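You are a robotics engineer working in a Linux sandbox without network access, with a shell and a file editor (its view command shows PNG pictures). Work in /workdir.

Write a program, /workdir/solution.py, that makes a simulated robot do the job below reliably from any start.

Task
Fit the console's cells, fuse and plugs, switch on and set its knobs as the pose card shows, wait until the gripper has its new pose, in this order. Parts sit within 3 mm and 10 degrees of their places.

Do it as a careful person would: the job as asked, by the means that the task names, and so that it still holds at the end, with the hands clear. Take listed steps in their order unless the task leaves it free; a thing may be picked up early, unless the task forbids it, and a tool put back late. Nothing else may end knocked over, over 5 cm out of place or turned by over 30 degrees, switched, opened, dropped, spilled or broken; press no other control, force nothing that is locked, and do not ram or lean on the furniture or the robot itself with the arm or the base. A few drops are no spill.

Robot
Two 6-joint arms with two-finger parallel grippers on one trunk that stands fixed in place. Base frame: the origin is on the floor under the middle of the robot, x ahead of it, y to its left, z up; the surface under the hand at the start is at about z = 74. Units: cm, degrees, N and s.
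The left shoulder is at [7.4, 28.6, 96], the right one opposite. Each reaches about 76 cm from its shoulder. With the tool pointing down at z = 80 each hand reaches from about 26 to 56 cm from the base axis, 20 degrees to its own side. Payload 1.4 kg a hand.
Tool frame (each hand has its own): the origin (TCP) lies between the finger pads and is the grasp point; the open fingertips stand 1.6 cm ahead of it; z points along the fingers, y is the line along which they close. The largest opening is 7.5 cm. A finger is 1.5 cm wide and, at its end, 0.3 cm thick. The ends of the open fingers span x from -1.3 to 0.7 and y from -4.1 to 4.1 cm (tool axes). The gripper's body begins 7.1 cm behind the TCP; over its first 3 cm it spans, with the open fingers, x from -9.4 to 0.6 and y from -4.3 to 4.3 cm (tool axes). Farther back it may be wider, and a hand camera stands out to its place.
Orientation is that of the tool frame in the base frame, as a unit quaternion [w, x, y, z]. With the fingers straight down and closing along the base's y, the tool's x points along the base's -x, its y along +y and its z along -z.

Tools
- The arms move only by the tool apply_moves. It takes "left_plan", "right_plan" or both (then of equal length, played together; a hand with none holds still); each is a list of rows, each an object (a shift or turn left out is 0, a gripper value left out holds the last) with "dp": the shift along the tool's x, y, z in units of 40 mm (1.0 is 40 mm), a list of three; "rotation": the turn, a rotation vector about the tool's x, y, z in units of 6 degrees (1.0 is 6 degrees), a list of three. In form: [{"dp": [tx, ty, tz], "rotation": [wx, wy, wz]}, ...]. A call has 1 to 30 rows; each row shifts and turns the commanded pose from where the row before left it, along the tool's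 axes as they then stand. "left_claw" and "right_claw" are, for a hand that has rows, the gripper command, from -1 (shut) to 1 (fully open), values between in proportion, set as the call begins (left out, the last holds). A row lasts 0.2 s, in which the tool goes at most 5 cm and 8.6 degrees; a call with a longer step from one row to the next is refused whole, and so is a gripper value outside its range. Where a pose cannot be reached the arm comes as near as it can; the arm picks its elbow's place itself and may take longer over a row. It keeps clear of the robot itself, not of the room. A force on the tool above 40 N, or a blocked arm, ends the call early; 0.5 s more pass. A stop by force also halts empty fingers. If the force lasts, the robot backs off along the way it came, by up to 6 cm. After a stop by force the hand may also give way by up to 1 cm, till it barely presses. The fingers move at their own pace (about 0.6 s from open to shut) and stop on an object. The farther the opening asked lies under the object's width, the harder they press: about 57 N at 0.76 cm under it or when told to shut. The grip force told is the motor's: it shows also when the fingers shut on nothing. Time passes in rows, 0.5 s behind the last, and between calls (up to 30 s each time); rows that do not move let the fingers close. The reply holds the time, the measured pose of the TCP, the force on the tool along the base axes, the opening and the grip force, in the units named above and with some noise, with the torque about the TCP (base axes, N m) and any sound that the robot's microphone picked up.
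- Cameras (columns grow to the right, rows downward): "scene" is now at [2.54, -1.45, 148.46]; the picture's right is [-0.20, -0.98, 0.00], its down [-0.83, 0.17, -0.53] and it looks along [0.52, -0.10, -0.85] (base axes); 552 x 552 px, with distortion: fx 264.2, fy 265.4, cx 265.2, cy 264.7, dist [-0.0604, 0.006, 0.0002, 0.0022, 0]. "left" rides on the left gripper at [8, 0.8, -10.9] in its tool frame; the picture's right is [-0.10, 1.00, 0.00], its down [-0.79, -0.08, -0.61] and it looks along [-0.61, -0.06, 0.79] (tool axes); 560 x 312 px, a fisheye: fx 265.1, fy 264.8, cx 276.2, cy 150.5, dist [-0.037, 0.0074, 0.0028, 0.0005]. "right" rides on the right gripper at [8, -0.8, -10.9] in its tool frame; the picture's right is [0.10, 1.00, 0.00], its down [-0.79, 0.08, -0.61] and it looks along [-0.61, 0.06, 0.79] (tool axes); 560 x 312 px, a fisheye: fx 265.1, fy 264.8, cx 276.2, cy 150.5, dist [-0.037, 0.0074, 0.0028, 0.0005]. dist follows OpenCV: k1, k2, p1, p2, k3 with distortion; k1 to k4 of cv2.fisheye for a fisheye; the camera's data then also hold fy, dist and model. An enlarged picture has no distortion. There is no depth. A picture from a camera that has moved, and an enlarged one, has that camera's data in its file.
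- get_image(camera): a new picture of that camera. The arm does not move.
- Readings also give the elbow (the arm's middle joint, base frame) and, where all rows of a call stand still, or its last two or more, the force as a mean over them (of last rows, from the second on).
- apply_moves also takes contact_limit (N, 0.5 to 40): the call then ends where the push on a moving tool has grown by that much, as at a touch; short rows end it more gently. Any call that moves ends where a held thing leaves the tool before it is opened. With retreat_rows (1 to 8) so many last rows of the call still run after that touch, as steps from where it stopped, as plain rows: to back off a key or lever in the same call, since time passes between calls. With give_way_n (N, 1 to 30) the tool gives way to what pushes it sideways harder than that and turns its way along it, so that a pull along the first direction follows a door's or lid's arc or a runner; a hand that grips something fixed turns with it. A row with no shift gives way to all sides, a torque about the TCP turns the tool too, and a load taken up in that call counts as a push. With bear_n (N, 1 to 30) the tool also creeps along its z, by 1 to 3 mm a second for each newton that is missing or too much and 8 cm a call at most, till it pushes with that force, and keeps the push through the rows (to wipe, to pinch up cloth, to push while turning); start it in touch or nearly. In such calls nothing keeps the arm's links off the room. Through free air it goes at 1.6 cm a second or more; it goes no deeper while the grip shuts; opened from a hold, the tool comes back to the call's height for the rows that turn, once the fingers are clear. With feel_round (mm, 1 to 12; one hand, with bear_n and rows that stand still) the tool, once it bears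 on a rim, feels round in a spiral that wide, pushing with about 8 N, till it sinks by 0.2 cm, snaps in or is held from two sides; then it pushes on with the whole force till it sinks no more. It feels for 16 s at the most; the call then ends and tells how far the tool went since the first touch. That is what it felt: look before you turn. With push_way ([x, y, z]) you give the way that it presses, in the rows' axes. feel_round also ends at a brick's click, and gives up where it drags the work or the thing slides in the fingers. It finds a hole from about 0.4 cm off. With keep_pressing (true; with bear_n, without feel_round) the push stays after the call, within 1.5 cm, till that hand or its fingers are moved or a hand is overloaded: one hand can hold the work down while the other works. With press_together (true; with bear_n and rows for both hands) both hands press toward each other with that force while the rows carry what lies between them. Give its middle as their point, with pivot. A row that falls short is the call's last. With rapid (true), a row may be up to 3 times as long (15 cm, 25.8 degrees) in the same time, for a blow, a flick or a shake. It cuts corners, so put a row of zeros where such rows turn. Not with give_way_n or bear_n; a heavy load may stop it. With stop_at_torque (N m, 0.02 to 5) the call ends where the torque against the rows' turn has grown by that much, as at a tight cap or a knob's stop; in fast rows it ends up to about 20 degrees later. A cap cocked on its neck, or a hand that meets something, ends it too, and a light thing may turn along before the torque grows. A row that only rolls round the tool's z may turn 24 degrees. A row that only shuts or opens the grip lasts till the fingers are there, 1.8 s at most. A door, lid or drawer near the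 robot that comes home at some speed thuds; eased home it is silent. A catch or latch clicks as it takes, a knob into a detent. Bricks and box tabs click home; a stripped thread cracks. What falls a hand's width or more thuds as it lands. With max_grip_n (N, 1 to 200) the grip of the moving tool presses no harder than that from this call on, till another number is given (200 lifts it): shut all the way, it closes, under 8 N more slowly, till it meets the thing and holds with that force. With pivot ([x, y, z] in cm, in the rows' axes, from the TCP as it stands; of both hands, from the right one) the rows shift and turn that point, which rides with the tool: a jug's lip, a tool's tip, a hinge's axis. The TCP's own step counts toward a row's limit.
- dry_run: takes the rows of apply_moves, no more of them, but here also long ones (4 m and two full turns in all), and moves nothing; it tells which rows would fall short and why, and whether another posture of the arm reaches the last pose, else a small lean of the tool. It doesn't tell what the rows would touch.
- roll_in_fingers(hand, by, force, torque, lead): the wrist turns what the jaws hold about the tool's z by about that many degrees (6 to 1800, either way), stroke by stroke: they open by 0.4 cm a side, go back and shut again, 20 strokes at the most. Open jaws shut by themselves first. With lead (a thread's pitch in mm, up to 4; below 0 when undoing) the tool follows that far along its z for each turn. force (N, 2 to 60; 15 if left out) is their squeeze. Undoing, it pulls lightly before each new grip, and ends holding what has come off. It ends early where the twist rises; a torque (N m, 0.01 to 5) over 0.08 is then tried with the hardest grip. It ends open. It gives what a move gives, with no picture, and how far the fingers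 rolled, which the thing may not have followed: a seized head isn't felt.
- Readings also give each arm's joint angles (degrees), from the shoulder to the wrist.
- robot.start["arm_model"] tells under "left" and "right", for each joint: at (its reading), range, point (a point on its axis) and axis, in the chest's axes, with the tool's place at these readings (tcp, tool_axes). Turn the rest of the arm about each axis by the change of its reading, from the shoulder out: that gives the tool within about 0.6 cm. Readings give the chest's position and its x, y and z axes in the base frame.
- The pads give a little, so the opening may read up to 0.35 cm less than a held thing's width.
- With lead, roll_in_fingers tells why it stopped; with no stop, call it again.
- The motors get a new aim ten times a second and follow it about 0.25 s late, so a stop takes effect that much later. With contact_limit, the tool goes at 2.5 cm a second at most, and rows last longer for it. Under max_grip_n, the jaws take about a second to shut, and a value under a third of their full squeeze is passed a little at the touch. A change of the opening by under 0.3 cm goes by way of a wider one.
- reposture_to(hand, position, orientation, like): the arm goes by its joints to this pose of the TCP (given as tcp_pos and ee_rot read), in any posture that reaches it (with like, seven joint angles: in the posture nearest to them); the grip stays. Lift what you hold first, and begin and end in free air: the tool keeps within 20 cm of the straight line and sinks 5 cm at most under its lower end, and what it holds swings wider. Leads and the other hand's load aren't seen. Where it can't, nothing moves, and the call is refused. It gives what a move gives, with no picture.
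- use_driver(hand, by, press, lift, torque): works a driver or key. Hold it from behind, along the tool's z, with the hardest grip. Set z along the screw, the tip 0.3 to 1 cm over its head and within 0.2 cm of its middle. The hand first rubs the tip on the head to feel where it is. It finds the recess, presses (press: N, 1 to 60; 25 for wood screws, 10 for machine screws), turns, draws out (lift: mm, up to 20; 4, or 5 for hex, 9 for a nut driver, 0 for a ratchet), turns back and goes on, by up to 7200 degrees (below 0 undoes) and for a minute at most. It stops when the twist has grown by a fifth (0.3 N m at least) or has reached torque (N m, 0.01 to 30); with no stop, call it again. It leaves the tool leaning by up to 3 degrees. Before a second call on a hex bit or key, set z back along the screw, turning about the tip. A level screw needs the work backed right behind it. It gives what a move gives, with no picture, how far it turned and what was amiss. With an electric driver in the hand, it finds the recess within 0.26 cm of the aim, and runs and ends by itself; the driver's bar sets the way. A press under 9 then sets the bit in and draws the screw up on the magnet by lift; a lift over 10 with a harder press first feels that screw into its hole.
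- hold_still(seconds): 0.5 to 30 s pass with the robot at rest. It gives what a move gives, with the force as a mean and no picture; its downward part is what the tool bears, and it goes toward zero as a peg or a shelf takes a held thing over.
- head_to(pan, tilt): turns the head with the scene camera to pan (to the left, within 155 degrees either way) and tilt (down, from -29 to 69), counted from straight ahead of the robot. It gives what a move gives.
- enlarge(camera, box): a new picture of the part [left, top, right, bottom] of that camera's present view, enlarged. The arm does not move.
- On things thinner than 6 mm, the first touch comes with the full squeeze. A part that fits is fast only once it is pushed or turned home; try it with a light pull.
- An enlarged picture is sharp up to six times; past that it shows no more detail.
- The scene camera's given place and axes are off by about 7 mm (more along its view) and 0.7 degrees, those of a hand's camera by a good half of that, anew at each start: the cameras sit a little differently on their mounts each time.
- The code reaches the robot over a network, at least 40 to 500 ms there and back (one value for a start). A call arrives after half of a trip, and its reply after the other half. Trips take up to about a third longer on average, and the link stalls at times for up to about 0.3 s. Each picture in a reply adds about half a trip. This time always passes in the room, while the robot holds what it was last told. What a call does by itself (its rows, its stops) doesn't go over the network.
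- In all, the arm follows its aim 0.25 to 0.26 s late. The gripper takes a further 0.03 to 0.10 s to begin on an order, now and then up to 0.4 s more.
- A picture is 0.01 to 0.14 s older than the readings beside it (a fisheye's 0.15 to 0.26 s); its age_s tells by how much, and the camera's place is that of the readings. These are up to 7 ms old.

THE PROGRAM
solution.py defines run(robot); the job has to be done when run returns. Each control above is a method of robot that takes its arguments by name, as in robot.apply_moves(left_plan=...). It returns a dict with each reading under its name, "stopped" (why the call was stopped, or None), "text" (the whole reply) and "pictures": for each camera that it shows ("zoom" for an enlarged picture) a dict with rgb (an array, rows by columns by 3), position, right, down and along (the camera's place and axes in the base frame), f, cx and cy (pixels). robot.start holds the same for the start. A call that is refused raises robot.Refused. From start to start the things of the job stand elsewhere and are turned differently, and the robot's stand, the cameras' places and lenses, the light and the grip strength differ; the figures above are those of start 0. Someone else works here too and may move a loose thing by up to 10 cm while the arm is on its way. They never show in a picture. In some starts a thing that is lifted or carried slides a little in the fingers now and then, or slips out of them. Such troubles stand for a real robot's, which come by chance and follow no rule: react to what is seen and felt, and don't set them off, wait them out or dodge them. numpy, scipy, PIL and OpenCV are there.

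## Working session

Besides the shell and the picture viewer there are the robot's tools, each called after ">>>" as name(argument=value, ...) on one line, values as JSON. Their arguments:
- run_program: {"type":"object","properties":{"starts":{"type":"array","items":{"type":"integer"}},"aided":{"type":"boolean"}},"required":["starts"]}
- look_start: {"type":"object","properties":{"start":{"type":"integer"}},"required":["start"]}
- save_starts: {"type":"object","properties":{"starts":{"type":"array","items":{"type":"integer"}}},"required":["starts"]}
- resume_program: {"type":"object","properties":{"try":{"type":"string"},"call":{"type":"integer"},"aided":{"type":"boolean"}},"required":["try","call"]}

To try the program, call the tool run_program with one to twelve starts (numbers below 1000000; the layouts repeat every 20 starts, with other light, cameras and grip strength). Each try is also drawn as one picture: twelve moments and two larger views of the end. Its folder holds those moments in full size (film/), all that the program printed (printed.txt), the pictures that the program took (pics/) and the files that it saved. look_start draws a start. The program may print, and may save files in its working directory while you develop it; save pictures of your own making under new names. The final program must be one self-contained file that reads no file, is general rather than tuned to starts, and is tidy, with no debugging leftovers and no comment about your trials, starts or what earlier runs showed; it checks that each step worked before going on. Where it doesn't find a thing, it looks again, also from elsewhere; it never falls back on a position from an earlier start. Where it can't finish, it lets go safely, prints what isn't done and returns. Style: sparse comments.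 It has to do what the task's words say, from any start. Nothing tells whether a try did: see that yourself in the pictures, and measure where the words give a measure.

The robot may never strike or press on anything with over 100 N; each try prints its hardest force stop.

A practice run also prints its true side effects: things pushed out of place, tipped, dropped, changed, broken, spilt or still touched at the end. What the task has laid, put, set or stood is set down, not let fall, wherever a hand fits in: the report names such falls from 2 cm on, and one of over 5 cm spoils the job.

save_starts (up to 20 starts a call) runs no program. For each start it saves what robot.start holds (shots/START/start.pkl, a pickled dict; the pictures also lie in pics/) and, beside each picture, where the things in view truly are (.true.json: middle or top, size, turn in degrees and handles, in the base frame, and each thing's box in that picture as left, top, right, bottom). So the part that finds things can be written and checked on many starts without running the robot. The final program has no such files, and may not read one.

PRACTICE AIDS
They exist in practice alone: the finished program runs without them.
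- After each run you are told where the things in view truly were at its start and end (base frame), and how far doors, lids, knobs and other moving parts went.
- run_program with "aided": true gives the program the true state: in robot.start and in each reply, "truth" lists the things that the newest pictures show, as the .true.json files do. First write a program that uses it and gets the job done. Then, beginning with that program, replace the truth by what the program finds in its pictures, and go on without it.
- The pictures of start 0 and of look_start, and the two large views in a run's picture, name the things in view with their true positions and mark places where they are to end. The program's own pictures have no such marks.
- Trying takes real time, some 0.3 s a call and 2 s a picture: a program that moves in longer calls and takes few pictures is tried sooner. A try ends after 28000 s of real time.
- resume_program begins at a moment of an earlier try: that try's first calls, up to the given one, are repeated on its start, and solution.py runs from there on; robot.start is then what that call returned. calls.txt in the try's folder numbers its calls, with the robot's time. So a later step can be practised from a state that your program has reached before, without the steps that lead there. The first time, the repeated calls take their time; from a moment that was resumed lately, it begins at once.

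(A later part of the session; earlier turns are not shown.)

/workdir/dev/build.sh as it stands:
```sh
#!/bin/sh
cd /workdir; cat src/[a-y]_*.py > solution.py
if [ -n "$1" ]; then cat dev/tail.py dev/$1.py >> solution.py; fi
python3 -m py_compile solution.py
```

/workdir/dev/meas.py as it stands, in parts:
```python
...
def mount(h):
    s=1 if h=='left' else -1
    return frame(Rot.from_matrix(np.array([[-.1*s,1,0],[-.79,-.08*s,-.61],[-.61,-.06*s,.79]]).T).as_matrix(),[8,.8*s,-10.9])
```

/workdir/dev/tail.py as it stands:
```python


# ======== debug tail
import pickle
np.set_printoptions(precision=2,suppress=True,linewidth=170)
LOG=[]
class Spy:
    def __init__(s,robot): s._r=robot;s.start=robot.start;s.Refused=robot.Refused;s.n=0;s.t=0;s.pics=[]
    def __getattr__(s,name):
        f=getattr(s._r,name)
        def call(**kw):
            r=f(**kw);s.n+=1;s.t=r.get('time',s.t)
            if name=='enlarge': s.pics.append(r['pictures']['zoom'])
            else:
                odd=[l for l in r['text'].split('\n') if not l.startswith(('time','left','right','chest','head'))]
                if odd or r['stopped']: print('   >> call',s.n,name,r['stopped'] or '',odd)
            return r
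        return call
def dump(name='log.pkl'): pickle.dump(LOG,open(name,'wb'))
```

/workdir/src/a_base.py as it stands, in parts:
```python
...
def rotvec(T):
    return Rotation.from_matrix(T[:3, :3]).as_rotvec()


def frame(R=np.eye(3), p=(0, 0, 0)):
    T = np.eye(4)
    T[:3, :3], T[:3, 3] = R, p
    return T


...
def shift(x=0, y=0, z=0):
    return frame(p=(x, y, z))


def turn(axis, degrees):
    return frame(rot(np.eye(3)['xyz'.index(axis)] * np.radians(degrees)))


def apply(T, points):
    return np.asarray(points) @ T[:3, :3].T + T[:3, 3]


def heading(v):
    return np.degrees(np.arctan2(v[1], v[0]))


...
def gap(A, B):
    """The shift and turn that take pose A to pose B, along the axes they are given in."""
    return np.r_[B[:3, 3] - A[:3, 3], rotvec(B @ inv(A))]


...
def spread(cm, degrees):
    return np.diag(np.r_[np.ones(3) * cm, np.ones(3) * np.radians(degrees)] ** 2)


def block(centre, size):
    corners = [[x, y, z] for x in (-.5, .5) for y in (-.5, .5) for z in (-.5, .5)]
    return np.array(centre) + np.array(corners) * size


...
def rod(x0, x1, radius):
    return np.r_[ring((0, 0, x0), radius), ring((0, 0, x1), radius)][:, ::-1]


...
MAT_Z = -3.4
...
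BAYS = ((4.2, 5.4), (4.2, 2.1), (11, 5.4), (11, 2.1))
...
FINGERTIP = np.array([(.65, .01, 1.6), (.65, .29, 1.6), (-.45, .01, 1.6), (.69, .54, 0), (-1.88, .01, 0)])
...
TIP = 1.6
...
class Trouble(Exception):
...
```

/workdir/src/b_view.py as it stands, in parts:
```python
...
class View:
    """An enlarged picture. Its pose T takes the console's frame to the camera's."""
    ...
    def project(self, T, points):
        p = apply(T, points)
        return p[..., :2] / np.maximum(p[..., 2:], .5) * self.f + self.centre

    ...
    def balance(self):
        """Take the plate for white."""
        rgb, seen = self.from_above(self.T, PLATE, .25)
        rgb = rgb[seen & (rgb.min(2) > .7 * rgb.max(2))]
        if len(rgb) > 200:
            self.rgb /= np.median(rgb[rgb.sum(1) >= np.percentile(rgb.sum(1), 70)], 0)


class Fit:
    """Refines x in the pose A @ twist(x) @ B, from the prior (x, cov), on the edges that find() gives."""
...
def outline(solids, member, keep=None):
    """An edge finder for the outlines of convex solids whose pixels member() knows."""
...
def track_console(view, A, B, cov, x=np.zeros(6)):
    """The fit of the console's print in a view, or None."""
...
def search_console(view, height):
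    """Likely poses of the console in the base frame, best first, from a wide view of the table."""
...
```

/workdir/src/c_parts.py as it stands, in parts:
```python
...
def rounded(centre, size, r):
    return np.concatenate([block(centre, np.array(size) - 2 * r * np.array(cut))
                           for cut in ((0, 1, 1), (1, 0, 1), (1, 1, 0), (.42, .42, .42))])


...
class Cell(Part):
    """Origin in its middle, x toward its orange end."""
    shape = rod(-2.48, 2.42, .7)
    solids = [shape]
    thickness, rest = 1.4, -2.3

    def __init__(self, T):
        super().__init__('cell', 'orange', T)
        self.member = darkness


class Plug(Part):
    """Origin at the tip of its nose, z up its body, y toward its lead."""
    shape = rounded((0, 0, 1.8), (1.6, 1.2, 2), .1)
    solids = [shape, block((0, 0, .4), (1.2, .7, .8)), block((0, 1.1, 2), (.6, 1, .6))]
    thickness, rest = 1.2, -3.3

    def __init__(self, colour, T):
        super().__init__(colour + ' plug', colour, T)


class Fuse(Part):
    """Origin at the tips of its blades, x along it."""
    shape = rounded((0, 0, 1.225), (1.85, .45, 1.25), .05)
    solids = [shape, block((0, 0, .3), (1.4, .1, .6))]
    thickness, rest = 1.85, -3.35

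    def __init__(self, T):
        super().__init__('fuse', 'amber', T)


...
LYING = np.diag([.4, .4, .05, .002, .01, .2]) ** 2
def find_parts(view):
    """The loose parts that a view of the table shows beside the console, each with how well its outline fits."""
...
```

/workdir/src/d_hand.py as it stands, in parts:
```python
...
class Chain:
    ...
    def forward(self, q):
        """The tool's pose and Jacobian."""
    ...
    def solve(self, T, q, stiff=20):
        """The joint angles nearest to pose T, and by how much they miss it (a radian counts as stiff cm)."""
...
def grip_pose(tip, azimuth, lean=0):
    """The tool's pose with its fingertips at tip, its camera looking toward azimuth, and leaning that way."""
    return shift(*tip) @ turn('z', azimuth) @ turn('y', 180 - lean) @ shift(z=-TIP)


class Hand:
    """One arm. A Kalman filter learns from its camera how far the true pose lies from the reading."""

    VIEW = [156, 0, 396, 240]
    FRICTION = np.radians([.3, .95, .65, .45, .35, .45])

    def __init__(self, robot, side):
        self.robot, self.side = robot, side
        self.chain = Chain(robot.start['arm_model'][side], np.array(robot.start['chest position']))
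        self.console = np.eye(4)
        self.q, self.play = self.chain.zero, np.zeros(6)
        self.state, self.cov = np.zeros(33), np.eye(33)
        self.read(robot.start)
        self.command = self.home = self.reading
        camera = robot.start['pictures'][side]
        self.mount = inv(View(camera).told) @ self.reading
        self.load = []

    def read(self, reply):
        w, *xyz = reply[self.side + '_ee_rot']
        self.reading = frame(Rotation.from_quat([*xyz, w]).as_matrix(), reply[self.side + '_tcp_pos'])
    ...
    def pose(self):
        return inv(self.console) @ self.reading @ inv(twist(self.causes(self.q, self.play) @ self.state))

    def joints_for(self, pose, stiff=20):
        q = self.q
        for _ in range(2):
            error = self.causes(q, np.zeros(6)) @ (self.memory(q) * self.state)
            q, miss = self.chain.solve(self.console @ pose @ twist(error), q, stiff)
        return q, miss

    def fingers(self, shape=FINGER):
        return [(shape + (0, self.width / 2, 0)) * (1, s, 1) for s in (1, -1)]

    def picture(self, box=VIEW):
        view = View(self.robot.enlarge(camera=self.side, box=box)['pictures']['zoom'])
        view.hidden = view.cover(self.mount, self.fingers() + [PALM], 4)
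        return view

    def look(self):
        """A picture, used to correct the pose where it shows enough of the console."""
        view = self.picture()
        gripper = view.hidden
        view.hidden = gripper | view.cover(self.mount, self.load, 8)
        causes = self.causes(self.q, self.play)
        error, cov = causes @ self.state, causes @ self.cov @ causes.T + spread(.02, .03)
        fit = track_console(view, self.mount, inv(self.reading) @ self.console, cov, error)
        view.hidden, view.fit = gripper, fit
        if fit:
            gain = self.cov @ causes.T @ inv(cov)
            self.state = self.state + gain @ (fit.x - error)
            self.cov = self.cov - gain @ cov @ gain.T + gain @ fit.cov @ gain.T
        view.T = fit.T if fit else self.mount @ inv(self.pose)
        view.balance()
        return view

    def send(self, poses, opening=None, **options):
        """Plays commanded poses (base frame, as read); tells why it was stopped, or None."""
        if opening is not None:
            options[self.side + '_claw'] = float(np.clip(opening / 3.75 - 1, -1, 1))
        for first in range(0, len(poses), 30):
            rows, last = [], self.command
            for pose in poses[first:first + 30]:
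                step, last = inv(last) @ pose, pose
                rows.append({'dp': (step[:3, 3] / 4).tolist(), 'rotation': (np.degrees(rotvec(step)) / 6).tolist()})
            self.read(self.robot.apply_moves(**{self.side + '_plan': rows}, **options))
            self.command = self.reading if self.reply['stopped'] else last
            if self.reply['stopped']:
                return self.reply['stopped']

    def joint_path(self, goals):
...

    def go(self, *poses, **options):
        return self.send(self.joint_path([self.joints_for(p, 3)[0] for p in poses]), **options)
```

```bash
cd /workdir; python3 - <<'E'
s=open('src/c_parts.py').read()
s=s.replace("rod(-2.48, 2.42, .7)","rod(-2.5, 2.36, .695)").replace("rounded((0, 0, 1.8), (1.6, 1.2, 2), .1)","rounded((0, 0, 1.785), (1.585, 1.19, 2.01), .09)")
s=s.replace("rounded((0, 0, 1.225), (1.85, .45, 1.25), .05)","rounded((0, 0, 1.225), (1.9, .46, 1.34), .05)").replace("thickness, rest = 1.85, -3.35","thickness, rest = 1.9, -3.35")
open('src/c_parts.py','w').write(s)
s=open('src/d_hand.py').read()
a=s.index("    def go(self")
s=s[:a]+'''    def go(self, *poses, **options):
        """Goes through poses by the joints, aiming past the last by what friction holds back."""
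        goals = [self.joints_for(p, 3)[0] for p in poses]
        way = goals[-1] - ([self.q] + goals)[-2]
        goals[-1] = goals[-1] + .8 * np.clip(2 * way, -self.FRICTION, self.FRICTION)
        return self.send(self.joint_path(goals), **options)

    def travel(self, pose, clear=5.5, **options):
        """Goes to a pose with the fingertips at least at the height clear on the way."""
        def lifted(T):
            return shift(z=max(0, clear - apply(T, (0, 0, TIP))[2])) @ T

        if self.go(lifted(self.pose), lifted(pose), pose, **options):
            raise Trouble('the %s arm was stopped on its way' % self.side)

    def park(self):
        aside = (27, 31, 98) if self.side == 'left' else (31, -42, 98)
        goals = [self.chain.solve(T, self.q, 3)[0] for T in (frame(self.reading[:3, :3], (*self.reading[:2, 3], max(90, self.reading[2, 3]))),
                                                            frame(np.diag([-1, 1, -1]), aside))]
        self.send(self.joint_path(goals))

    def grip(self, opening, **options):
        self.send([self.command] * 2, opening, **options)

    def nudge(self, step, held, rows=2, **options):
        """A small step of the frame held. Joints with little to do stay stuck; the others are led past their friction."""
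        q = self.chain.solve(self.reading, self.q)[0]
        R = self.console[:3, :3]
        weight = 1 / np.r_[.05, .05, .08, np.radians([.8, .8, 1])]
        J = self.chain.forward(q)[1]
        J[:3] += np.cross(J[3:].T, self.reading[:3, :3] @ held[:3, 3]).T
        J, want = J * weight[:, None], np.r_[R @ step[:3], R @ step[3:]] * weight
        free = np.ones(6, bool)
        for _ in range(3):
            change = np.zeros(6)
            change[free] = np.linalg.lstsq(J[:, free], want, rcond=None)[0]
            free &= np.abs(change) > self.LEAST
        way = np.sign(change) * free
        lead = change + way * self.FRICTION * self.LEAD + np.abs(way) * (way - self.play) * self.PLAY
        old = self.chain.solve(self.command, q)[0] - q
        stuck = (way == self.way) & (np.abs(q - self.before) < np.radians(.06))
        lead = np.where(stuck, way * np.maximum(way * lead, way * old + self.FRICTION * .3), lead)
        lead = np.where(free, lead, old * .3)
        self.way, self.before = way, q
        path = [self.chain.forward(q + old + (lead - old) * k / rows)[0] for k in range(1, rows + 1)]
        stopped = self.send(path, **options)
        log('    nudge', np.degrees(change * free), 'lead', np.degrees(lead), 'got', np.degrees(self.chain.solve(self.reading, self.q)[0] - q))  # DBG
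        return stopped

    def guide(self, goal, held, within, high=.5):
        """Brings the frame held to goal(view) by sight, staying above it till it is in line."""
        self.way = np.zeros(6)
        for _ in range(14):
            view = self.look()
            miss = gap(self.pose @ held, goal(view))
            log('  guide', miss[:3], np.degrees(miss[3:]), view.fit and (view.fit.hits, round(view.fit.share, 2)))  # DBG
            off = norm(miss[:2] / within[:2]) + max(0, np.degrees(norm(miss[3:])) - 1.5)
            if off < 1 and abs(miss[2]) < within[2]:
                return view
            if miss[2] < -high - .3 or off > 2.5 and miss[2] < -high / 2:
                miss[2] = min(0, miss[2] + high)
            self.nudge(miss, held, 2 + int(norm(miss[:3]) / .6))
        raise Trouble('the %s hand does not come to its place' % self.side)

    def calibrate(self):
        """Finds where the camera sits from how it sees the open fingertips."""
        self.grip(7.5)
        view = self.picture()
        view.hidden[:] = 0
        find = outline(self.fingers(FINGERTIP), darkness, lambda p: p[:, 2] > .1)
        fit = Fit(view, find, self.mount, np.eye(4), spread(.3, .3), (30, 12, 6, 3, 2))
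        log('calibrate', fit.x[:3], np.degrees(fit.x[3:]), fit.share)  # DBG
        if fit.share > .75:
            self.mount = fit.T
        return fit.share > .75


'''
s=s.replace("""    FRICTION = np.radians([.3, .95, .65, .45, .35, .45])
""","""    FRICTION = np.radians([.3, .95, .65, .45, .35, .45])
    PLAY = np.radians([.12, 0, 0, 0, .04, .08])
    LEAST = np.radians([.04, 1.2, .1, .1, .35, .5])
    LEAD = .8
""")
s=s.replace("""        self.load = []
""","""        self.load = []
        self.state[12:18] = self.PLAY / np.radians(.12)
        self.way, self.before = np.zeros(6), self.q
""").replace("self.command = self.home = self.reading","self.command = self.reading")
s=s.replace("""        view.balance()
        return view
""","""        view.balance()
        keep(self, view)  # DBG
        return view
""")
open('src/d_hand.py','w').write(s)
E
cat > src/e_job.py <<'E'
# ---------------------------------------------------------------- the job

class Job:
    def __init__(self, robot):
        self.robot = robot
        self.left, self.right = self.hands = Hand(robot, 'left'), Hand(robot, 'right')
        self.head = self.seen = None

    def zoom(self, points, T=np.eye(4)):
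        """An enlarged picture of the scene camera round points of the frame T (base frame, as that camera tells it)."""
        at = self.head.project(inv(self.head.told) @ T, points)
        size = int(np.clip(np.ptp(at, axis=0).max(), 90, self.head.size.min()))
        corner = np.clip((at.min(0) + at.max(0) - size) / 2, 0, self.head.size - size).astype(int)
        view = View(self.robot.enlarge(camera='scene', box=[*corner.tolist(), *(corner + size).tolist()])['pictures']['zoom'])
        view.T = inv(view.told) @ T
        return view

    def find_console(self):
        for hand in self.hands:
            hand.park()
        for pan, tilt in ((0, 55), (-25, 50), (25, 50), (0, 40)):
            self.robot.head_to(pan=pan, tilt=tilt)
            self.head = View(self.robot.get_image(camera='scene')['pictures']['scene'])
            for T in search_console(self.head, 78)[:3]:
                view = self.zoom(block((0, 0, 0), (32, 18, 0)), T)
                fit = track_console(view, view.T, np.eye(4), spread(2, 3))
                if fit and fit.hits > 120:
                    self.seen = view.told @ fit.T
                    for hand in self.hands:
                        hand.console = shift(*self.seen[:3, 3]) @ turn('z', heading(self.seen[:, 0]))
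                    return
        raise Trouble('the console was not found')

    def survey(self):
        view = self.zoom(block((2, 0, MAT_Z), (50, 24, 0)), self.seen)
        view.balance()
        keep(None, view)  # DBG
        found = find_parts(view)
        for part, share in found: log(part.name, part.T[:3, 3], heading(part.T[:, 0]), share)  # DBG
        return [part for part, _ in found]

    def ready(self, hand, x):
        for place in ((x, -13, 8), (x, -16, 2), (x / 2, -15, 4), (x, -12, 4)):
            hand.travel(grip_pose(place, 90), opening=7.5)
            hand.look()
            if place[2] < 5 and hand.calibrate():
                return
        raise Trouble('the %s camera does not show its fingertips' % hand.side)


E
cat >> dev/tail.py <<'E'
def log(*a): print(*a)
TAG=['']
def keep(hand,view):
    LOG.append(dict(tag=TAG[0],n=SPY[0].n,pic=SPY[0].pics[-1],T=view.T,side=hand and hand.side,mount=hand and hand.mount,width=hand and hand.width,pose=hand and hand.pose,reading=hand and hand.reading,command=hand and hand.command,load=hand and hand.load))
SPY=[None]
def spied(main):
    def run(robot):
        SPY[0]=Spy(robot)
        try: main(SPY[0])
        finally: dump()
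    return run
E
cat > dev/x2.py <<'E'
@spied
def run(robot):
    job=Job(robot);job.find_console();parts=job.survey()
    h=job.right;job.ready(h,8)
    cells=[p for p in parts if isinstance(p,Cell) and p.T[0,0]>.9 and p.T[0,3]>15]
    for cell,bay in list(zip(cells,BAYS))[:3]:
        TAG[0]='pick';print('== pick',cell.T[:3,3])
        grip=grip_pose((.1,0,-.35),180)
        h.travel(shift(z=2.5)@cell.T@grip,opening=2.8)
        def goal(view):
            f=cell.fit(view,view.T@cell.T,LYING)
            T=inv(view.T)@f.T;print('   cell',T[:3,3],heading(T[:,0]),f.hits,round(f.share,2))
            if f.share>.6: cell.T=shift(*T[:2,3],cell.rest)@turn('z',heading(T[:,0]))
            return cell.T
        h.guide(goal,inv(grip),np.array([.25,.12,.15]),1.2)
        h.grip(0);TAG[0]='grasp';v=h.look();print('width',h.width,h.reply['right_grasp_force'])
        held=inv(h.pose)@cell.T;print('held',held[:3,3],np.degrees(rotvec(held@grip)))
        def inhand(v,held):
            f=cell.fit(v,h.mount@held,np.diag([.2,.05,.1,.001,.04,.02])**2);T=inv(h.mount)@f.T
            print('   inhand',T[:3,3],np.degrees(rotvec(T@grip)),f.hits,round(f.share,2));return T
        inhand(v,held)
        h.go(shift(z=4)@h.pose);TAG[0]='lifted';v=h.look();held=inhand(v,held)
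        h.load=[apply(held,cell.shape)]
        seat=shift(*bay,.8);TAG[0]='over'
        h.travel(shift(z=3)@seat@inv(held))
        def goal(view):
            inhand(view,held);return shift(z=1.7)@seat
        h.guide(goal,held,np.array([.1,.12,.25]))
        TAG[0]='down'
        for k in range(6):
            h.send([shift(z=-.25*j)@h.command for j in(1,2,3)]+[shift(z=-.75)@h.command]*2)
            v=h.look();r=h.reply;q=h.chain.solve(h.reading,h.q)[0];dq=q-h.chain.solve(h.command,h.q)[0]
            tau=h.chain.forward(q)[1].T@np.r_[np.array(r['right_mean force'])/100,r['right_torque']]
            print('down',gap(seat,h.pose@held)[:3],'F',r['right_mean force'],'dq',np.degrees(dq),'tau',tau);inhand(v,held)
            if r['right_mean force'][2]>16:break
        h.send([shift(z=.5)@h.reading]);h.grip(2.4);h.load=[];h.go(shift(z=4)@h.pose);TAG[0]='after';h.look()
    h.park()
E
dev/build.sh x2
```

```text
(no output)
```

>>> run_program(starts=[6])

```text
start 6: the program ran to its end; ended at 138 s after 134 calls; force stops 0; side effects: none; picture: runs/013_start6/film.png
truly, at the start (base frame, cm): console cell middle [39.3, -26.6, 76.0], turned -135.0 degrees; console cell middle [36.1, -23.4, 76.0], turned 45.0 degrees; console cell middle [32.9, -20.2, 76.0], turned -135.0 degrees; console cell middle [29.8, -17.0, 76.0], turned -135.0 degrees; console fuse middle [60.1, 10.6, 75.9], turned -135.0 degrees; red servo plug middle [53.1, -17.3, 76.4], turned -135.0 degrees; yellow servo plug middle [47.2, -23.3, 76.4], turned -135.0 degrees; green servo plug middle [56.1, -14.4, 76.4], turned -135.0 degrees; blue servo plug middle [50.1, -20.3, 76.4], turned -135.0 degrees; trainer arm middle [77.9, 5.5, 77.9], turned 45.0 degrees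; console switch middle [38.0, -12.1, 78.7], turned to -12.0 degrees (shut -12.0, open 12.0); claw dial middle [41.9, -8.4, 79.4], turned to 54.0 degrees (shut 0.0, open 270.0); roll dial middle [46.2, -4.2, 79.4], turned to 135.0 degrees (shut 0.0, open 270.0); lift dial middle [50.4, 0.1, 79.4], turned to 0.0 degrees (shut 0.0, open 270.0); servo console middle [49.1, -6.0, 77.3], turned -135.0 degrees; pan dial middle [54.7, 4.3, 79.4], turned to 54.0 degrees (shut 0.0, open 270.0)
truly, at the end (base frame, cm): console cell middle [45.2, -17.6, 79.2], turned -134.0 degrees; console cell middle [36.1, -23.4, 76.0], turned 45.0 degrees; console cell middle [47.7, -10.5, 79.6], turned -132.0 degrees; console cell middle [29.7, -16.9, 76.0], turned -136.0 degrees; console fuse middle [60.1, 10.6, 75.9], turned -135.0 degrees; red servo plug middle [53.1, -17.3, 76.4], turned -135.0 degrees; yellow servo plug middle [47.2, -23.3, 76.4], turned -135.0 degrees; green servo plug middle [56.1, -14.4, 76.4], turned -135.0 degrees; blue servo plug middle [50.1, -20.3, 76.4], turned -135.0 degrees; trainer arm middle [77.9, 5.5, 77.9], turned 45.0 degrees; blue wiping cloth middle [34.4, -46.8, 75.4], its own corners [[35.5, -63.6, 74.1], [49.1, -50.3, 74.1], [32.1, -31.7, 74.1], [20.5, -42.4, 74.1]], 45% lying open; console switch middle [38.0, -12.1, 78.7], turned to -12.0 degrees (shut -12.0, open 12.0); claw dial middle [41.9, -8.4, 79.4], turned to 54.0 degrees (shut 0.0, open 270.0); pan dial middle [54.7, 4.3, 79.4], turned to 54.0 degrees (shut 0.0, open 270.0); lift dial middle [50.4, 0.1, 79.4], turned to 0.0 degrees (shut 0.0, open 270.0); roll dial middle [46.2, -4.2, 79.4], turned to 135.0 degrees (shut 0.0, open 270.0)
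truly, parts that move: console switch turns from -12 (shut) to 12 (open) degrees: -12 at the start, -12 to -12 on the way, -12 at the end; claw dial turns from 0 (shut) to 270 (open) degrees: 54 at the start, 54 to 54 on the way, 54 at the end; roll dial turns from 0 (shut) to 270 (open) degrees: 135 at the start, 135 to 135 on the way, 135 at the end; lift dial turns from 0 (shut) to 270 (open) degrees: 0 at the start, 0 to 0 on the way, 0 at the end; pan dial turns from 0 (shut) to 270 (open) degrees: 54 at the start, 54 to 54 on the way, 54 at the end
 -0.  ]
   inhand [-0.78 -0.13  1.33] [-0.12  8.12 -2.2 ] 17 0.4
  guide [-0.08  0.01 -0.5 ] [-0.02 -0.49 -0.  ] (113, 1.0)
    nudge [0.04 0.   0.   0.   0.   0.  ] lead [ 0.28  0.05  0.18 -0.14  0.    0.02] got [ 0.05  0.04 -0.04  0.01 -0.    0.05]
   inhand [-0.84 -0.03  1.15] [-0.05 -2.43  1.12] 18 0.45
  guide [-0.04  0.03 -0.49] [-0.02 -0.51 -0.03] (108, 1.0)
    nudge [0. 0. 0. 0. 0. 0.] lead [ 0.07  0.    0.07 -0.04  0.   -0.01] got [-0.02  0.03 -0.08  0.05  0.   -0.02]
   inhand [-0.84 -0.03  1.15] [-0.05 -2.59  1.13] 18 0.44
  guide [-0.02  0.05 -0.49] [-0.01 -0.51 -0.09] (105, 1.0)
    nudge [0.   0.   0.12 0.   0.   0.  ] lead [ 0.03 -0.01  0.64 -0.03  0.    0.  ] got [ 0.04 -0.05  0.22 -0.06  0.12  0.04]
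   inhand [-0.83 -0.03  1.11] [-0.04 -3.7   0.97] 17 0.42
  guide [-0.1   0.05 -0.45] [-0.04 -0.4  -0.03] (101, 1.0)
    nudge [0. 0. 0. 0. 0. 0.] lead [-0.    0.01  0.12  0.01 -0.04 -0.01] got [-0.07  0.05 -0.15  0.22 -0.11 -0.08]
   inhand [-0.81 -0.02  1.34] [-0.13  7.59  0.43] 16 0.39
  guide [-0.13  0.09 -0.47] [ 0.1  -0.32 -0.08] (100, 1.0)
    nudge [ 0.    0.    0.98 -1.63  0.    0.  ] lead [ 0.02 -0.01  1.5  -1.99  0.02  0.02] got [-0.04 -0.11  0.97 -1.54 -0.03 -0.04]
   inhand [-0.8  -0.06  1.38] [-0.14  9.82  0.39] 17 0.39
  guide [ 0.02  0.02 -0.09] [-0.17 -0.9  -0.08] (106, 1.0)
down [-0.15  0.04  1.46] F [0.31, -0.27, 0.47] dq [-0.05 -0.69 -0.48  0.4  -0.08  0.1 ] tau [-0.13 -0.19 -0.13 -0.01  0.07 -0.03]
   inhand [-0.82 -0.04  1.35] [-0.13  7.82  0.09] 18 0.43
down [-0.41  0.12  0.94] F [0.42, 0.65, 1.9] dq [-0.07 -0.8  -0.93  0.52 -0.22 -0.06] tau [ 0.2  -0.76 -0.51 -0.   -0.06  0.01]
   inhand [-0.64 -0.12  1.22] [-0.06  0.62 -1.25] 17 0.39
down [-0.4   0.08  0.85] F [0.15, 0.72, 4.91] dq [-0.05 -1.46 -1.29  1.54 -0.22 -0.04] tau [ 0.27 -1.97 -1.09  0.1  -0.02  0.01]
   inhand [-0.66 -0.05  1.23] [-0.06 -0.65  0.4 ] 12 0.28
down [-0.41  0.07  0.75] F [-0.45, 0.76, 7.46] dq [ 0.01 -2.2  -1.46  2.33 -0.23  0.02] tau [ 0.37 -2.8  -1.33  0.41 -0.04  0.02]
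   inhand [-0.19 -0.06  0.88] [-0.   -7.58 -0.28] 22 0.47
   >> call 126 apply_moves  ['heard: snap']
down [-0.41  0.04  0.34] F [-0.41, 0.43, 9.3] dq [-0.01 -2.58 -1.57  2.82 -0.23  0.  ] tau [ 0.24 -3.53 -1.68  0.47  0.06  0.01]
   inhand [-0.31 -0.12  0.73] [  0.02 -10.23  -0.13] 16 0.35
down [-0.41  0.03  0.33] F [-1.16, 0.51, 12.22] dq [ 0.01 -3.36 -1.9   3.93 -0.11  0.02] tau [ 0.31 -4.54 -2.    0.77  0.09  0.08]
   inhand [-0.51 -0.12  0.89] [  0.02 -10.4   -0.35] 13 0.3
```

```bash
cd /workdir; cat runs/013_start6/printed.txt | head -120
```

```text
   >> call 4 get_image  ['taken']
cell [21.5  -5.98 -2.3 ] -1.9942495529153497 0.5584415584415584
cell [21.46  3.07 -2.3 ] 179.95269838706835 0.7671232876712328
cell [21.5  -1.43 -2.3 ] 0.21259498614375213 0.7066666666666667
cell [21.5   7.58 -2.3 ] 0.07352044894851208 0.7361111111111112
red plug [ 5.2  10.82 -3.3 ] -0.7009620710493608 1.0
yellow plug [13.6 10.8 -3.3] 1.3642996897569486 0.8421052631578947
green plug [ 1.   10.83 -3.31] -0.28186737375045046 0.9714285714285714
blue plug [ 9.4  10.82 -3.3 ] -0.5381822169142135 1.0
fuse [-19.52  -3.97  -3.35] 0.29240318321436237 1.0
calibrate [ 0.52 -0.5  -0.6 ] [-0.   -0.    0.07] 0.972972972972973
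== pick [21.5  -5.98 -2.3 ]
   cell [21.52 -5.77 -2.3 ] -16.854597990836908 25 0.22
  guide [-0.07  0.04 -2.5 ] [-0.28  0.15 -0.03] None
    nudge [-0.05  1.98  0.87 -2.92  0.    0.  ] lead [-0.29  2.74  1.39 -3.28 -0.06 -0.08] got [-0.06  2.41  0.62 -2.43  0.13  0.05]
   cell [21.54 -5.73 -2.3 ] -16.425607183444036 23 0.21
  guide [-0.21  0.01 -1.12] [-0.27  0.77  0.07] None
    nudge [ 0.1   1.51  0.92 -3.11  0.    0.  ] lead [ 0.58  2.27  1.44 -3.47 -0.06 -0.04] got [ 0.4   1.63  0.84 -2.92  0.07 -0.07]
   cell [21.65 -5.77 -2.3 ] -12.597637245458484 24 0.21
  guide [-0.06  0.05 -0.  ] [-0.36  0.33 -0.15] None
width 0.0 45.0
held [0.19 0.43 1.65] [-1.82  0.34  0.13]
   inhand [-0.56  0.09  1.61] [-1.84 -0.36 -5.14] 24 0.56
   inhand [0.11 0.26 1.62] [-1.83  0.76 -1.7 ] 16 0.3
   inhand [ 0.41 -0.04  1.32] [-1.77  5.28 -3.79] 38 0.66
  guide [-0.52  0.6  -2.46] [-0.88 -1.02 -0.1 ] (145, 1.0)
    nudge [-0.45  5.86 -6.59  2.    0.    0.  ] lead [-0.69  6.62 -7.11  2.36 -0.09 -0.07] got [-0.46  5.8  -6.67  2.36  0.05  0.06]
   inhand [0.4  0.34 1.62] [-1.84  0.88 -4.04] 18 0.3
  guide [-0.32  0.12 -0.53] [-0.4   0.29  0.39] (126, 0.98)
    nudge [-0.12  1.69 -3.3   1.49 -0.47 -0.52] lead [-0.36  2.45 -3.82  1.85 -0.83 -0.92] got [-0.03  1.53 -2.89  1.34 -0.34 -0.4 ]
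   inhand [-0.14  0.4   1.55] [-1.83  0.85 -1.52] 24 0.48
  guide [-0.1   0.05 -0.43] [-0.2   0.17  0.01] (129, 0.98)
    nudge [ 0.    0.    0.93 -1.13  0.    0.  ] lead [-0.1   0.27  1.45 -1.49 -0.15 -0.16] got [ 0.03 -0.16  0.44 -0.5   0.01  0.03]
   inhand [-0.12  0.43  1.57] [-1.82  1.08 -1.48] 27 0.53
  guide [-0.04  0.01 -0.34] [-0.25  0.05  0.01] (127, 0.98)
    nudge [ 0.    0.    0.76 -0.81  0.    0.  ] lead [-0.04  0.13  1.28 -1.17 -0.05 -0.06] got [ 0.13  0.25  0.25 -0.72  0.12 -0.02]
   inhand [-0.12  0.49  1.52] [-1.83  0.71 -1.42] 25 0.48
  guide [ 0.1  -0.03  0.01] [-0.38 -0.06 -0.02] (123, 0.97)
    nudge [0.   0.   0.   0.23 0.   0.  ] lead [-0.05 -0.03  0.31  0.59 -0.05 -0.01] got [ 0.04 -0.04  0.17  0.45  0.09  0.04]
   inhand [-0.29  0.43  1.53] [-1.83  0.74 -1.44] 24 0.5
  guide [-0.1   0.05 -0.01] [-0.2   0.38  0.  ] (125, 0.98)
    nudge [ 0.    0.    0.   -0.24  0.    0.  ] lead [-0.03  0.    0.04 -0.6  -0.04 -0.02] got [-0.08  0.21 -0.43 -0.14 -0.1  -0.08]
   inhand [-0.17  0.48  1.52] [-1.83  0.82 -1.47] 25 0.49
  guide [ 0.05 -0.02  0.03] [-0.24  0.08 -0.02] (125, 0.98)
down [-0.19  0.07  1.23] F [1.09, 0.66, 0.17] dq [ 0.06 -0.28 -0.23  0.26 -0.04 -0.06] tau [ 0.11 -0.23 -0.31 -0.27 -0.   -0.01]
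   inhand [-0.18  0.55  1.49] [-1.83  0.71 -1.26] 26 0.52
down [-0.39  0.16  0.95] F [-0.18, -0.05, 0.23] dq [ 0.03 -0.4  -1.06  0.76 -0.02 -0.09] tau [ 0.02 -0.03  0.04  0.1  -0.02 -0.01]
   inhand [-0.1   0.63  1.46] [-1.83  0.76 -1.13] 24 0.44
down [-0.45  0.19  0.36] F [0.15, 0.05, 0.61] dq [-0.01 -0.57 -1.12  0.87 -0.02 -0.04] tau [-0.   -0.3  -0.17 -0.01  0.01 -0.  ]
   inhand [0.27 0.69 1.48] [-1.84  0.53 -3.44] 19 0.32
down [-0.4   0.16 -0.53] F [-0.69, -0.01, 0.56] dq [-0.04 -0.9  -0.13  0.21 -0.02 -0.06] tau [ 0.11 -0.13  0.07  0.2  -0.06  0.02]
   inhand [0.08 0.17 1.6 ] [-1.84  0.89 -3.1 ] 9 0.15
down [-0.44  0.18 -0.54] F [1.98, 1.17, 5.5] dq [ 0.03 -1.29 -0.97  1.32  0.1   0.01] tau [ 0.18 -2.83 -1.71 -0.28  0.03 -0.01]
   inhand [0.11 0.11 1.58] [-1.83  0.91 -2.55] 18 0.33
down [-0.44  0.18 -0.56] F [0.31, 0.46, 7.26] dq [ 0.   -1.75 -1.72  2.54  0.1  -0.02] tau [ 0.14 -3.35 -1.62  0.22  0.05  0.01]
   inhand [0.12 0.11 1.57] [-1.84  0.37 -2.6 ] 18 0.33
== pick [21.5  -1.43 -2.3 ]
   cell [21.51 -1.42 -2.35] 0.5521117670389738 76 0.63
  guide [ 0.06  0.07 -3.16] [-0.66 -0.73  0.84] (27, 0.96)
    nudge [-0.05  3.45  0.5  -3.02  0.   -0.9 ] lead [-0.29  4.21  1.02 -3.38 -0.18 -1.26] got [-0.16  3.48  0.92 -3.26  0.   -0.89]
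   cell [21.63 -1.4  -2.37] 0.16090559788290681 66 0.55
  guide [-0.27  0.04 -0.99] [-0.22  0.42  0.11] None
    nudge [ 0.14  1.67  0.16 -2.13  0.    0.  ] lead [ 0.62  2.43  0.68 -2.49 -0.06 -0.11] got [ 0.38  1.65  0.39 -2.04  0.11 -0.02]
   cell [21.55 -1.43 -2.36] 0.1732943434786356 56 0.47
  guide [-0.18  0.06  0.05] [-0.31  0.45 -0.07] None
width 1.3 57.9
held [-0.3  -0.11  1.1 ] [-0.35 -0.34  0.07]
   inhand [-0.61 -0.    1.17] [-0.35  8.59  0.15] 26 0.6
   inhand [-0.77 -0.11  1.06] [-0.36  0.97  2.99] 18 0.33
   inhand [-0.76  0.    1.2 ] [-0.65 11.5   0.62] 20 0.48
  guide [ 0.02 -0.42 -1.59] [-0.57 -0.22  0.36] (115, 1.0)
    nudge [ 0.32  0.    2.47 -2.35 -0.45  0.  ] lead [ 0.56  0.27  2.99 -2.71 -0.73  0.  ] got [ 0.21 -0.03  2.96 -2.72 -0.24 -0.05]
   inhand [-0.77 -0.01  1.2 ] [-0.67 11.98  0.18] 22 0.52
  guide [-0.   -0.23 -0.67] [-0.42 -0.15  0.17] (105, 1.0)
    nudge [ 0.28  0.    1.54 -1.59  0.    0.  ] lead [ 0.52  0.09  2.06 -1.95 -0.15  0.01] got [ 0.07 -0.07  1.26 -1.19  0.   -0.04]
   inhand [-0.75 -0.12  1.18] [-0.69 12.1  -2.15] 23 0.53
  guide [-0.2  -0.07  0.23] [-0.39 -0.16  0.1 ] (102, 1.0)
    nudge [ 0.17  0.   -0.58  0.31  0.    0.  ] lead [ 0.41  0.05 -1.1   0.67 -0.04  0.02] got [ 0.1   0.08 -0.58  0.62  0.11 -0.05]
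   inhand [-0.76  0.06  1.17] [-0.66 12.16  2.29] 22 0.52
  guide [-0.28  0.02  0.1 ] [-0.42  0.12 -0.03] (103, 1.0)
    nudge [-0.07  0.   -0.34 -0.22 -0.42  0.  ] lead [-0.55 -0.01 -0.86 -0.58 -0.74  0.02] got [-0.32  0.06 -0.64 -0.23 -0.18  0.09]
   inhand [-0.77 -0.1   1.19] [-0.69 12.12 -2.25] 25 0.6
  guide [ 0.16 -0.08 -0.06] [-0.47 -0.75  0.03] (104, 1.0)
    nudge [0.   0.   0.19 0.19 0.   0.  ] lead [-0.07 -0.02  0.71  0.55 -0.17 -0.02] got [ 0.02 -0.21  0.65  0.26  0.08 -0.03]
   inhand [-0.77  0.02  1.19] [-0.67 12.2   1.  ] 23 0.55
  guide [-0.15  0.03  0.01] [-0.31 -0.16 -0.  ] (103, 1.0)
    nudge [ 0.    0.    0.   -0.34  0.    0.  ] lead [-0.03  0.06  0.02 -0.7  -0.07  0.  ] got [ 0.05  0.26 -0.35 -0.14  0.01  0.05]
   inhand [-0.75 -0.11  1.17] [-0.7  12.07 -2.56] 26 0.62
  guide [-0.01 -0.03  0.06] [-0.33 -0.38  0.04] (103, 1.0)
down [-0.34  0.13  1.6 ] F [0.6, -0.01, 0.64] dq [ 0.11 -0.33 -1.05  0.86  0.13  0.08] tau [-0.11 -0.34 -0.27 -0.09  0.01 -0.03]
   inhand [-0.78 -0.08  1.19] [-0.69 12.29 -1.14] 24 0.57
down [-0.42  0.17  1.06] F [-0.12, 0.2, 0.01] dq [ 0.11 -0.53 -1.17  0.95  0.15  0.09] tau [ 0.15 -0.01 -0.01 -0.01 -0.07 -0.03]
   inhand [-0.77 -0.06  1.18] [-0.69 12.29 -1.1 ] 24 0.57
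down [-0.47  0.13  0.74] F [-0.28, 0.34, 3.31] dq [ 0.06 -1.1  -1.06  1.17 -0.07  0.05] tau [ 0.19 -1.41 -0.65  0.17 -0.03  0.02]
   inhand [-0.62 -0.09  1.18] [-0.6   8.61 -2.04] 24 0.55
down [-0.48  0.11  0.66] F [0.46, 0.52, 5.48] dq [ 0.11 -1.65 -1.54  2.2  -0.07  0.09] tau [ 0.1  -2.46 -1.31  0.07 -0.01  0.03]
   inhand [-0.61 -0.11  1.18] [-0.61  8.88 -1.77] 24 0.53
down [-0.47  0.09  0.61] F [0.23, 1.0, 8.43] dq [ 0.09 -2.46 -1.61  2.95 -0.18  0.07] tau [ 0.35 -3.76 -1.96  0.16 -0.02  0.05]
   inhand [-0.61 -0.13  1.18] [-0.61  8.77 -2.07] 21 0.47
down [-0.48  0.08  0.54] F [0.22, 0.98, 11.4] dq [ 0.11 -3.01 -2.07  3.96 -0.18  0.09] tau [ 0.31 -5.03 -2.55  0.29 -0.01  0.08]
   inhand [-0.61 -0.14  1.17] [-0.61  8.82 -2.37] 22 0.49
== pick [21.5   7.58 -2.3 ]
   cell [21.69  7.6  -2.35] 0.33387565000666786 62 0.52
  guide [-0.08  0.47 -2.49] [ 0.21  0.37 -0.08] None
    nudge [-0.59  1.84  0.31 -2.58  0.    0.  ] lead [-0.83  2.6   0.83 -2.94 -0.01 -0.13] got [-0.57  1.58  0.71 -2.65  0.05 -0.1 ]
   cell [21.63  7.68 -2.35] -1.0061950024218713 67 0.56
  guide [-0.13  0.07 -1.26] [-0.06  0.07  0.39] None
    nudge [ 0.    1.87  0.28 -2.17  0.    0.  ] lead [-0.08  2.63  0.8  -2.53 -0.02 -0.01] got [ 0.11  1.59  0.77 -2.39  0.11  0.11]
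   cell [21.65  7.68 -2.38] -0.4153536573739103 51 0.42
  guide [-0.15  0.07 -0.01] [-0.16  0.1   0.44] None
width 1.27 57.7
held [-0.27 -0.1   1.23] [-0.06 -0.05 -0.36]
   inhand [-0.57 -0.01  1.39] [-0.03 10.38  0.12] 31 0.67
   inhand [-0.74 -0.03  1.21] [-0.06 -0.56  0.92] 14 0.34
   inhand [-0.76 -0.07  1.28] [-0.13  7.89  0.42] 21 0.47
  guide [-0.07 -0.15 -1.38] [ 0.17 -0.22  0.16] (123, 1.0)
    nudge [ 0.23  0.    1.97 -2.5   0.    0.  ] lead [ 0.47  0.23  2.49 -2.86  0.1   0.07] got [ 0.25  0.06  1.88 -2.4   0.09 -0.  ]
   inhand [-0.78 -0.13  1.33] [-0.12  8.12 -2.2 ] 17 0.4
  guide [-0.08  0.01 -0.5 ] [-0.02 -0.49 -0.  ] (113, 1.0)
    nudge [0.04 0.   0.   0.   0.   0.  ] lead [ 0.28  0.05  0.18 -0.14  0.    0.02] got [ 0.05  0.04 -0.04  0.01 -0.    0.05]
```

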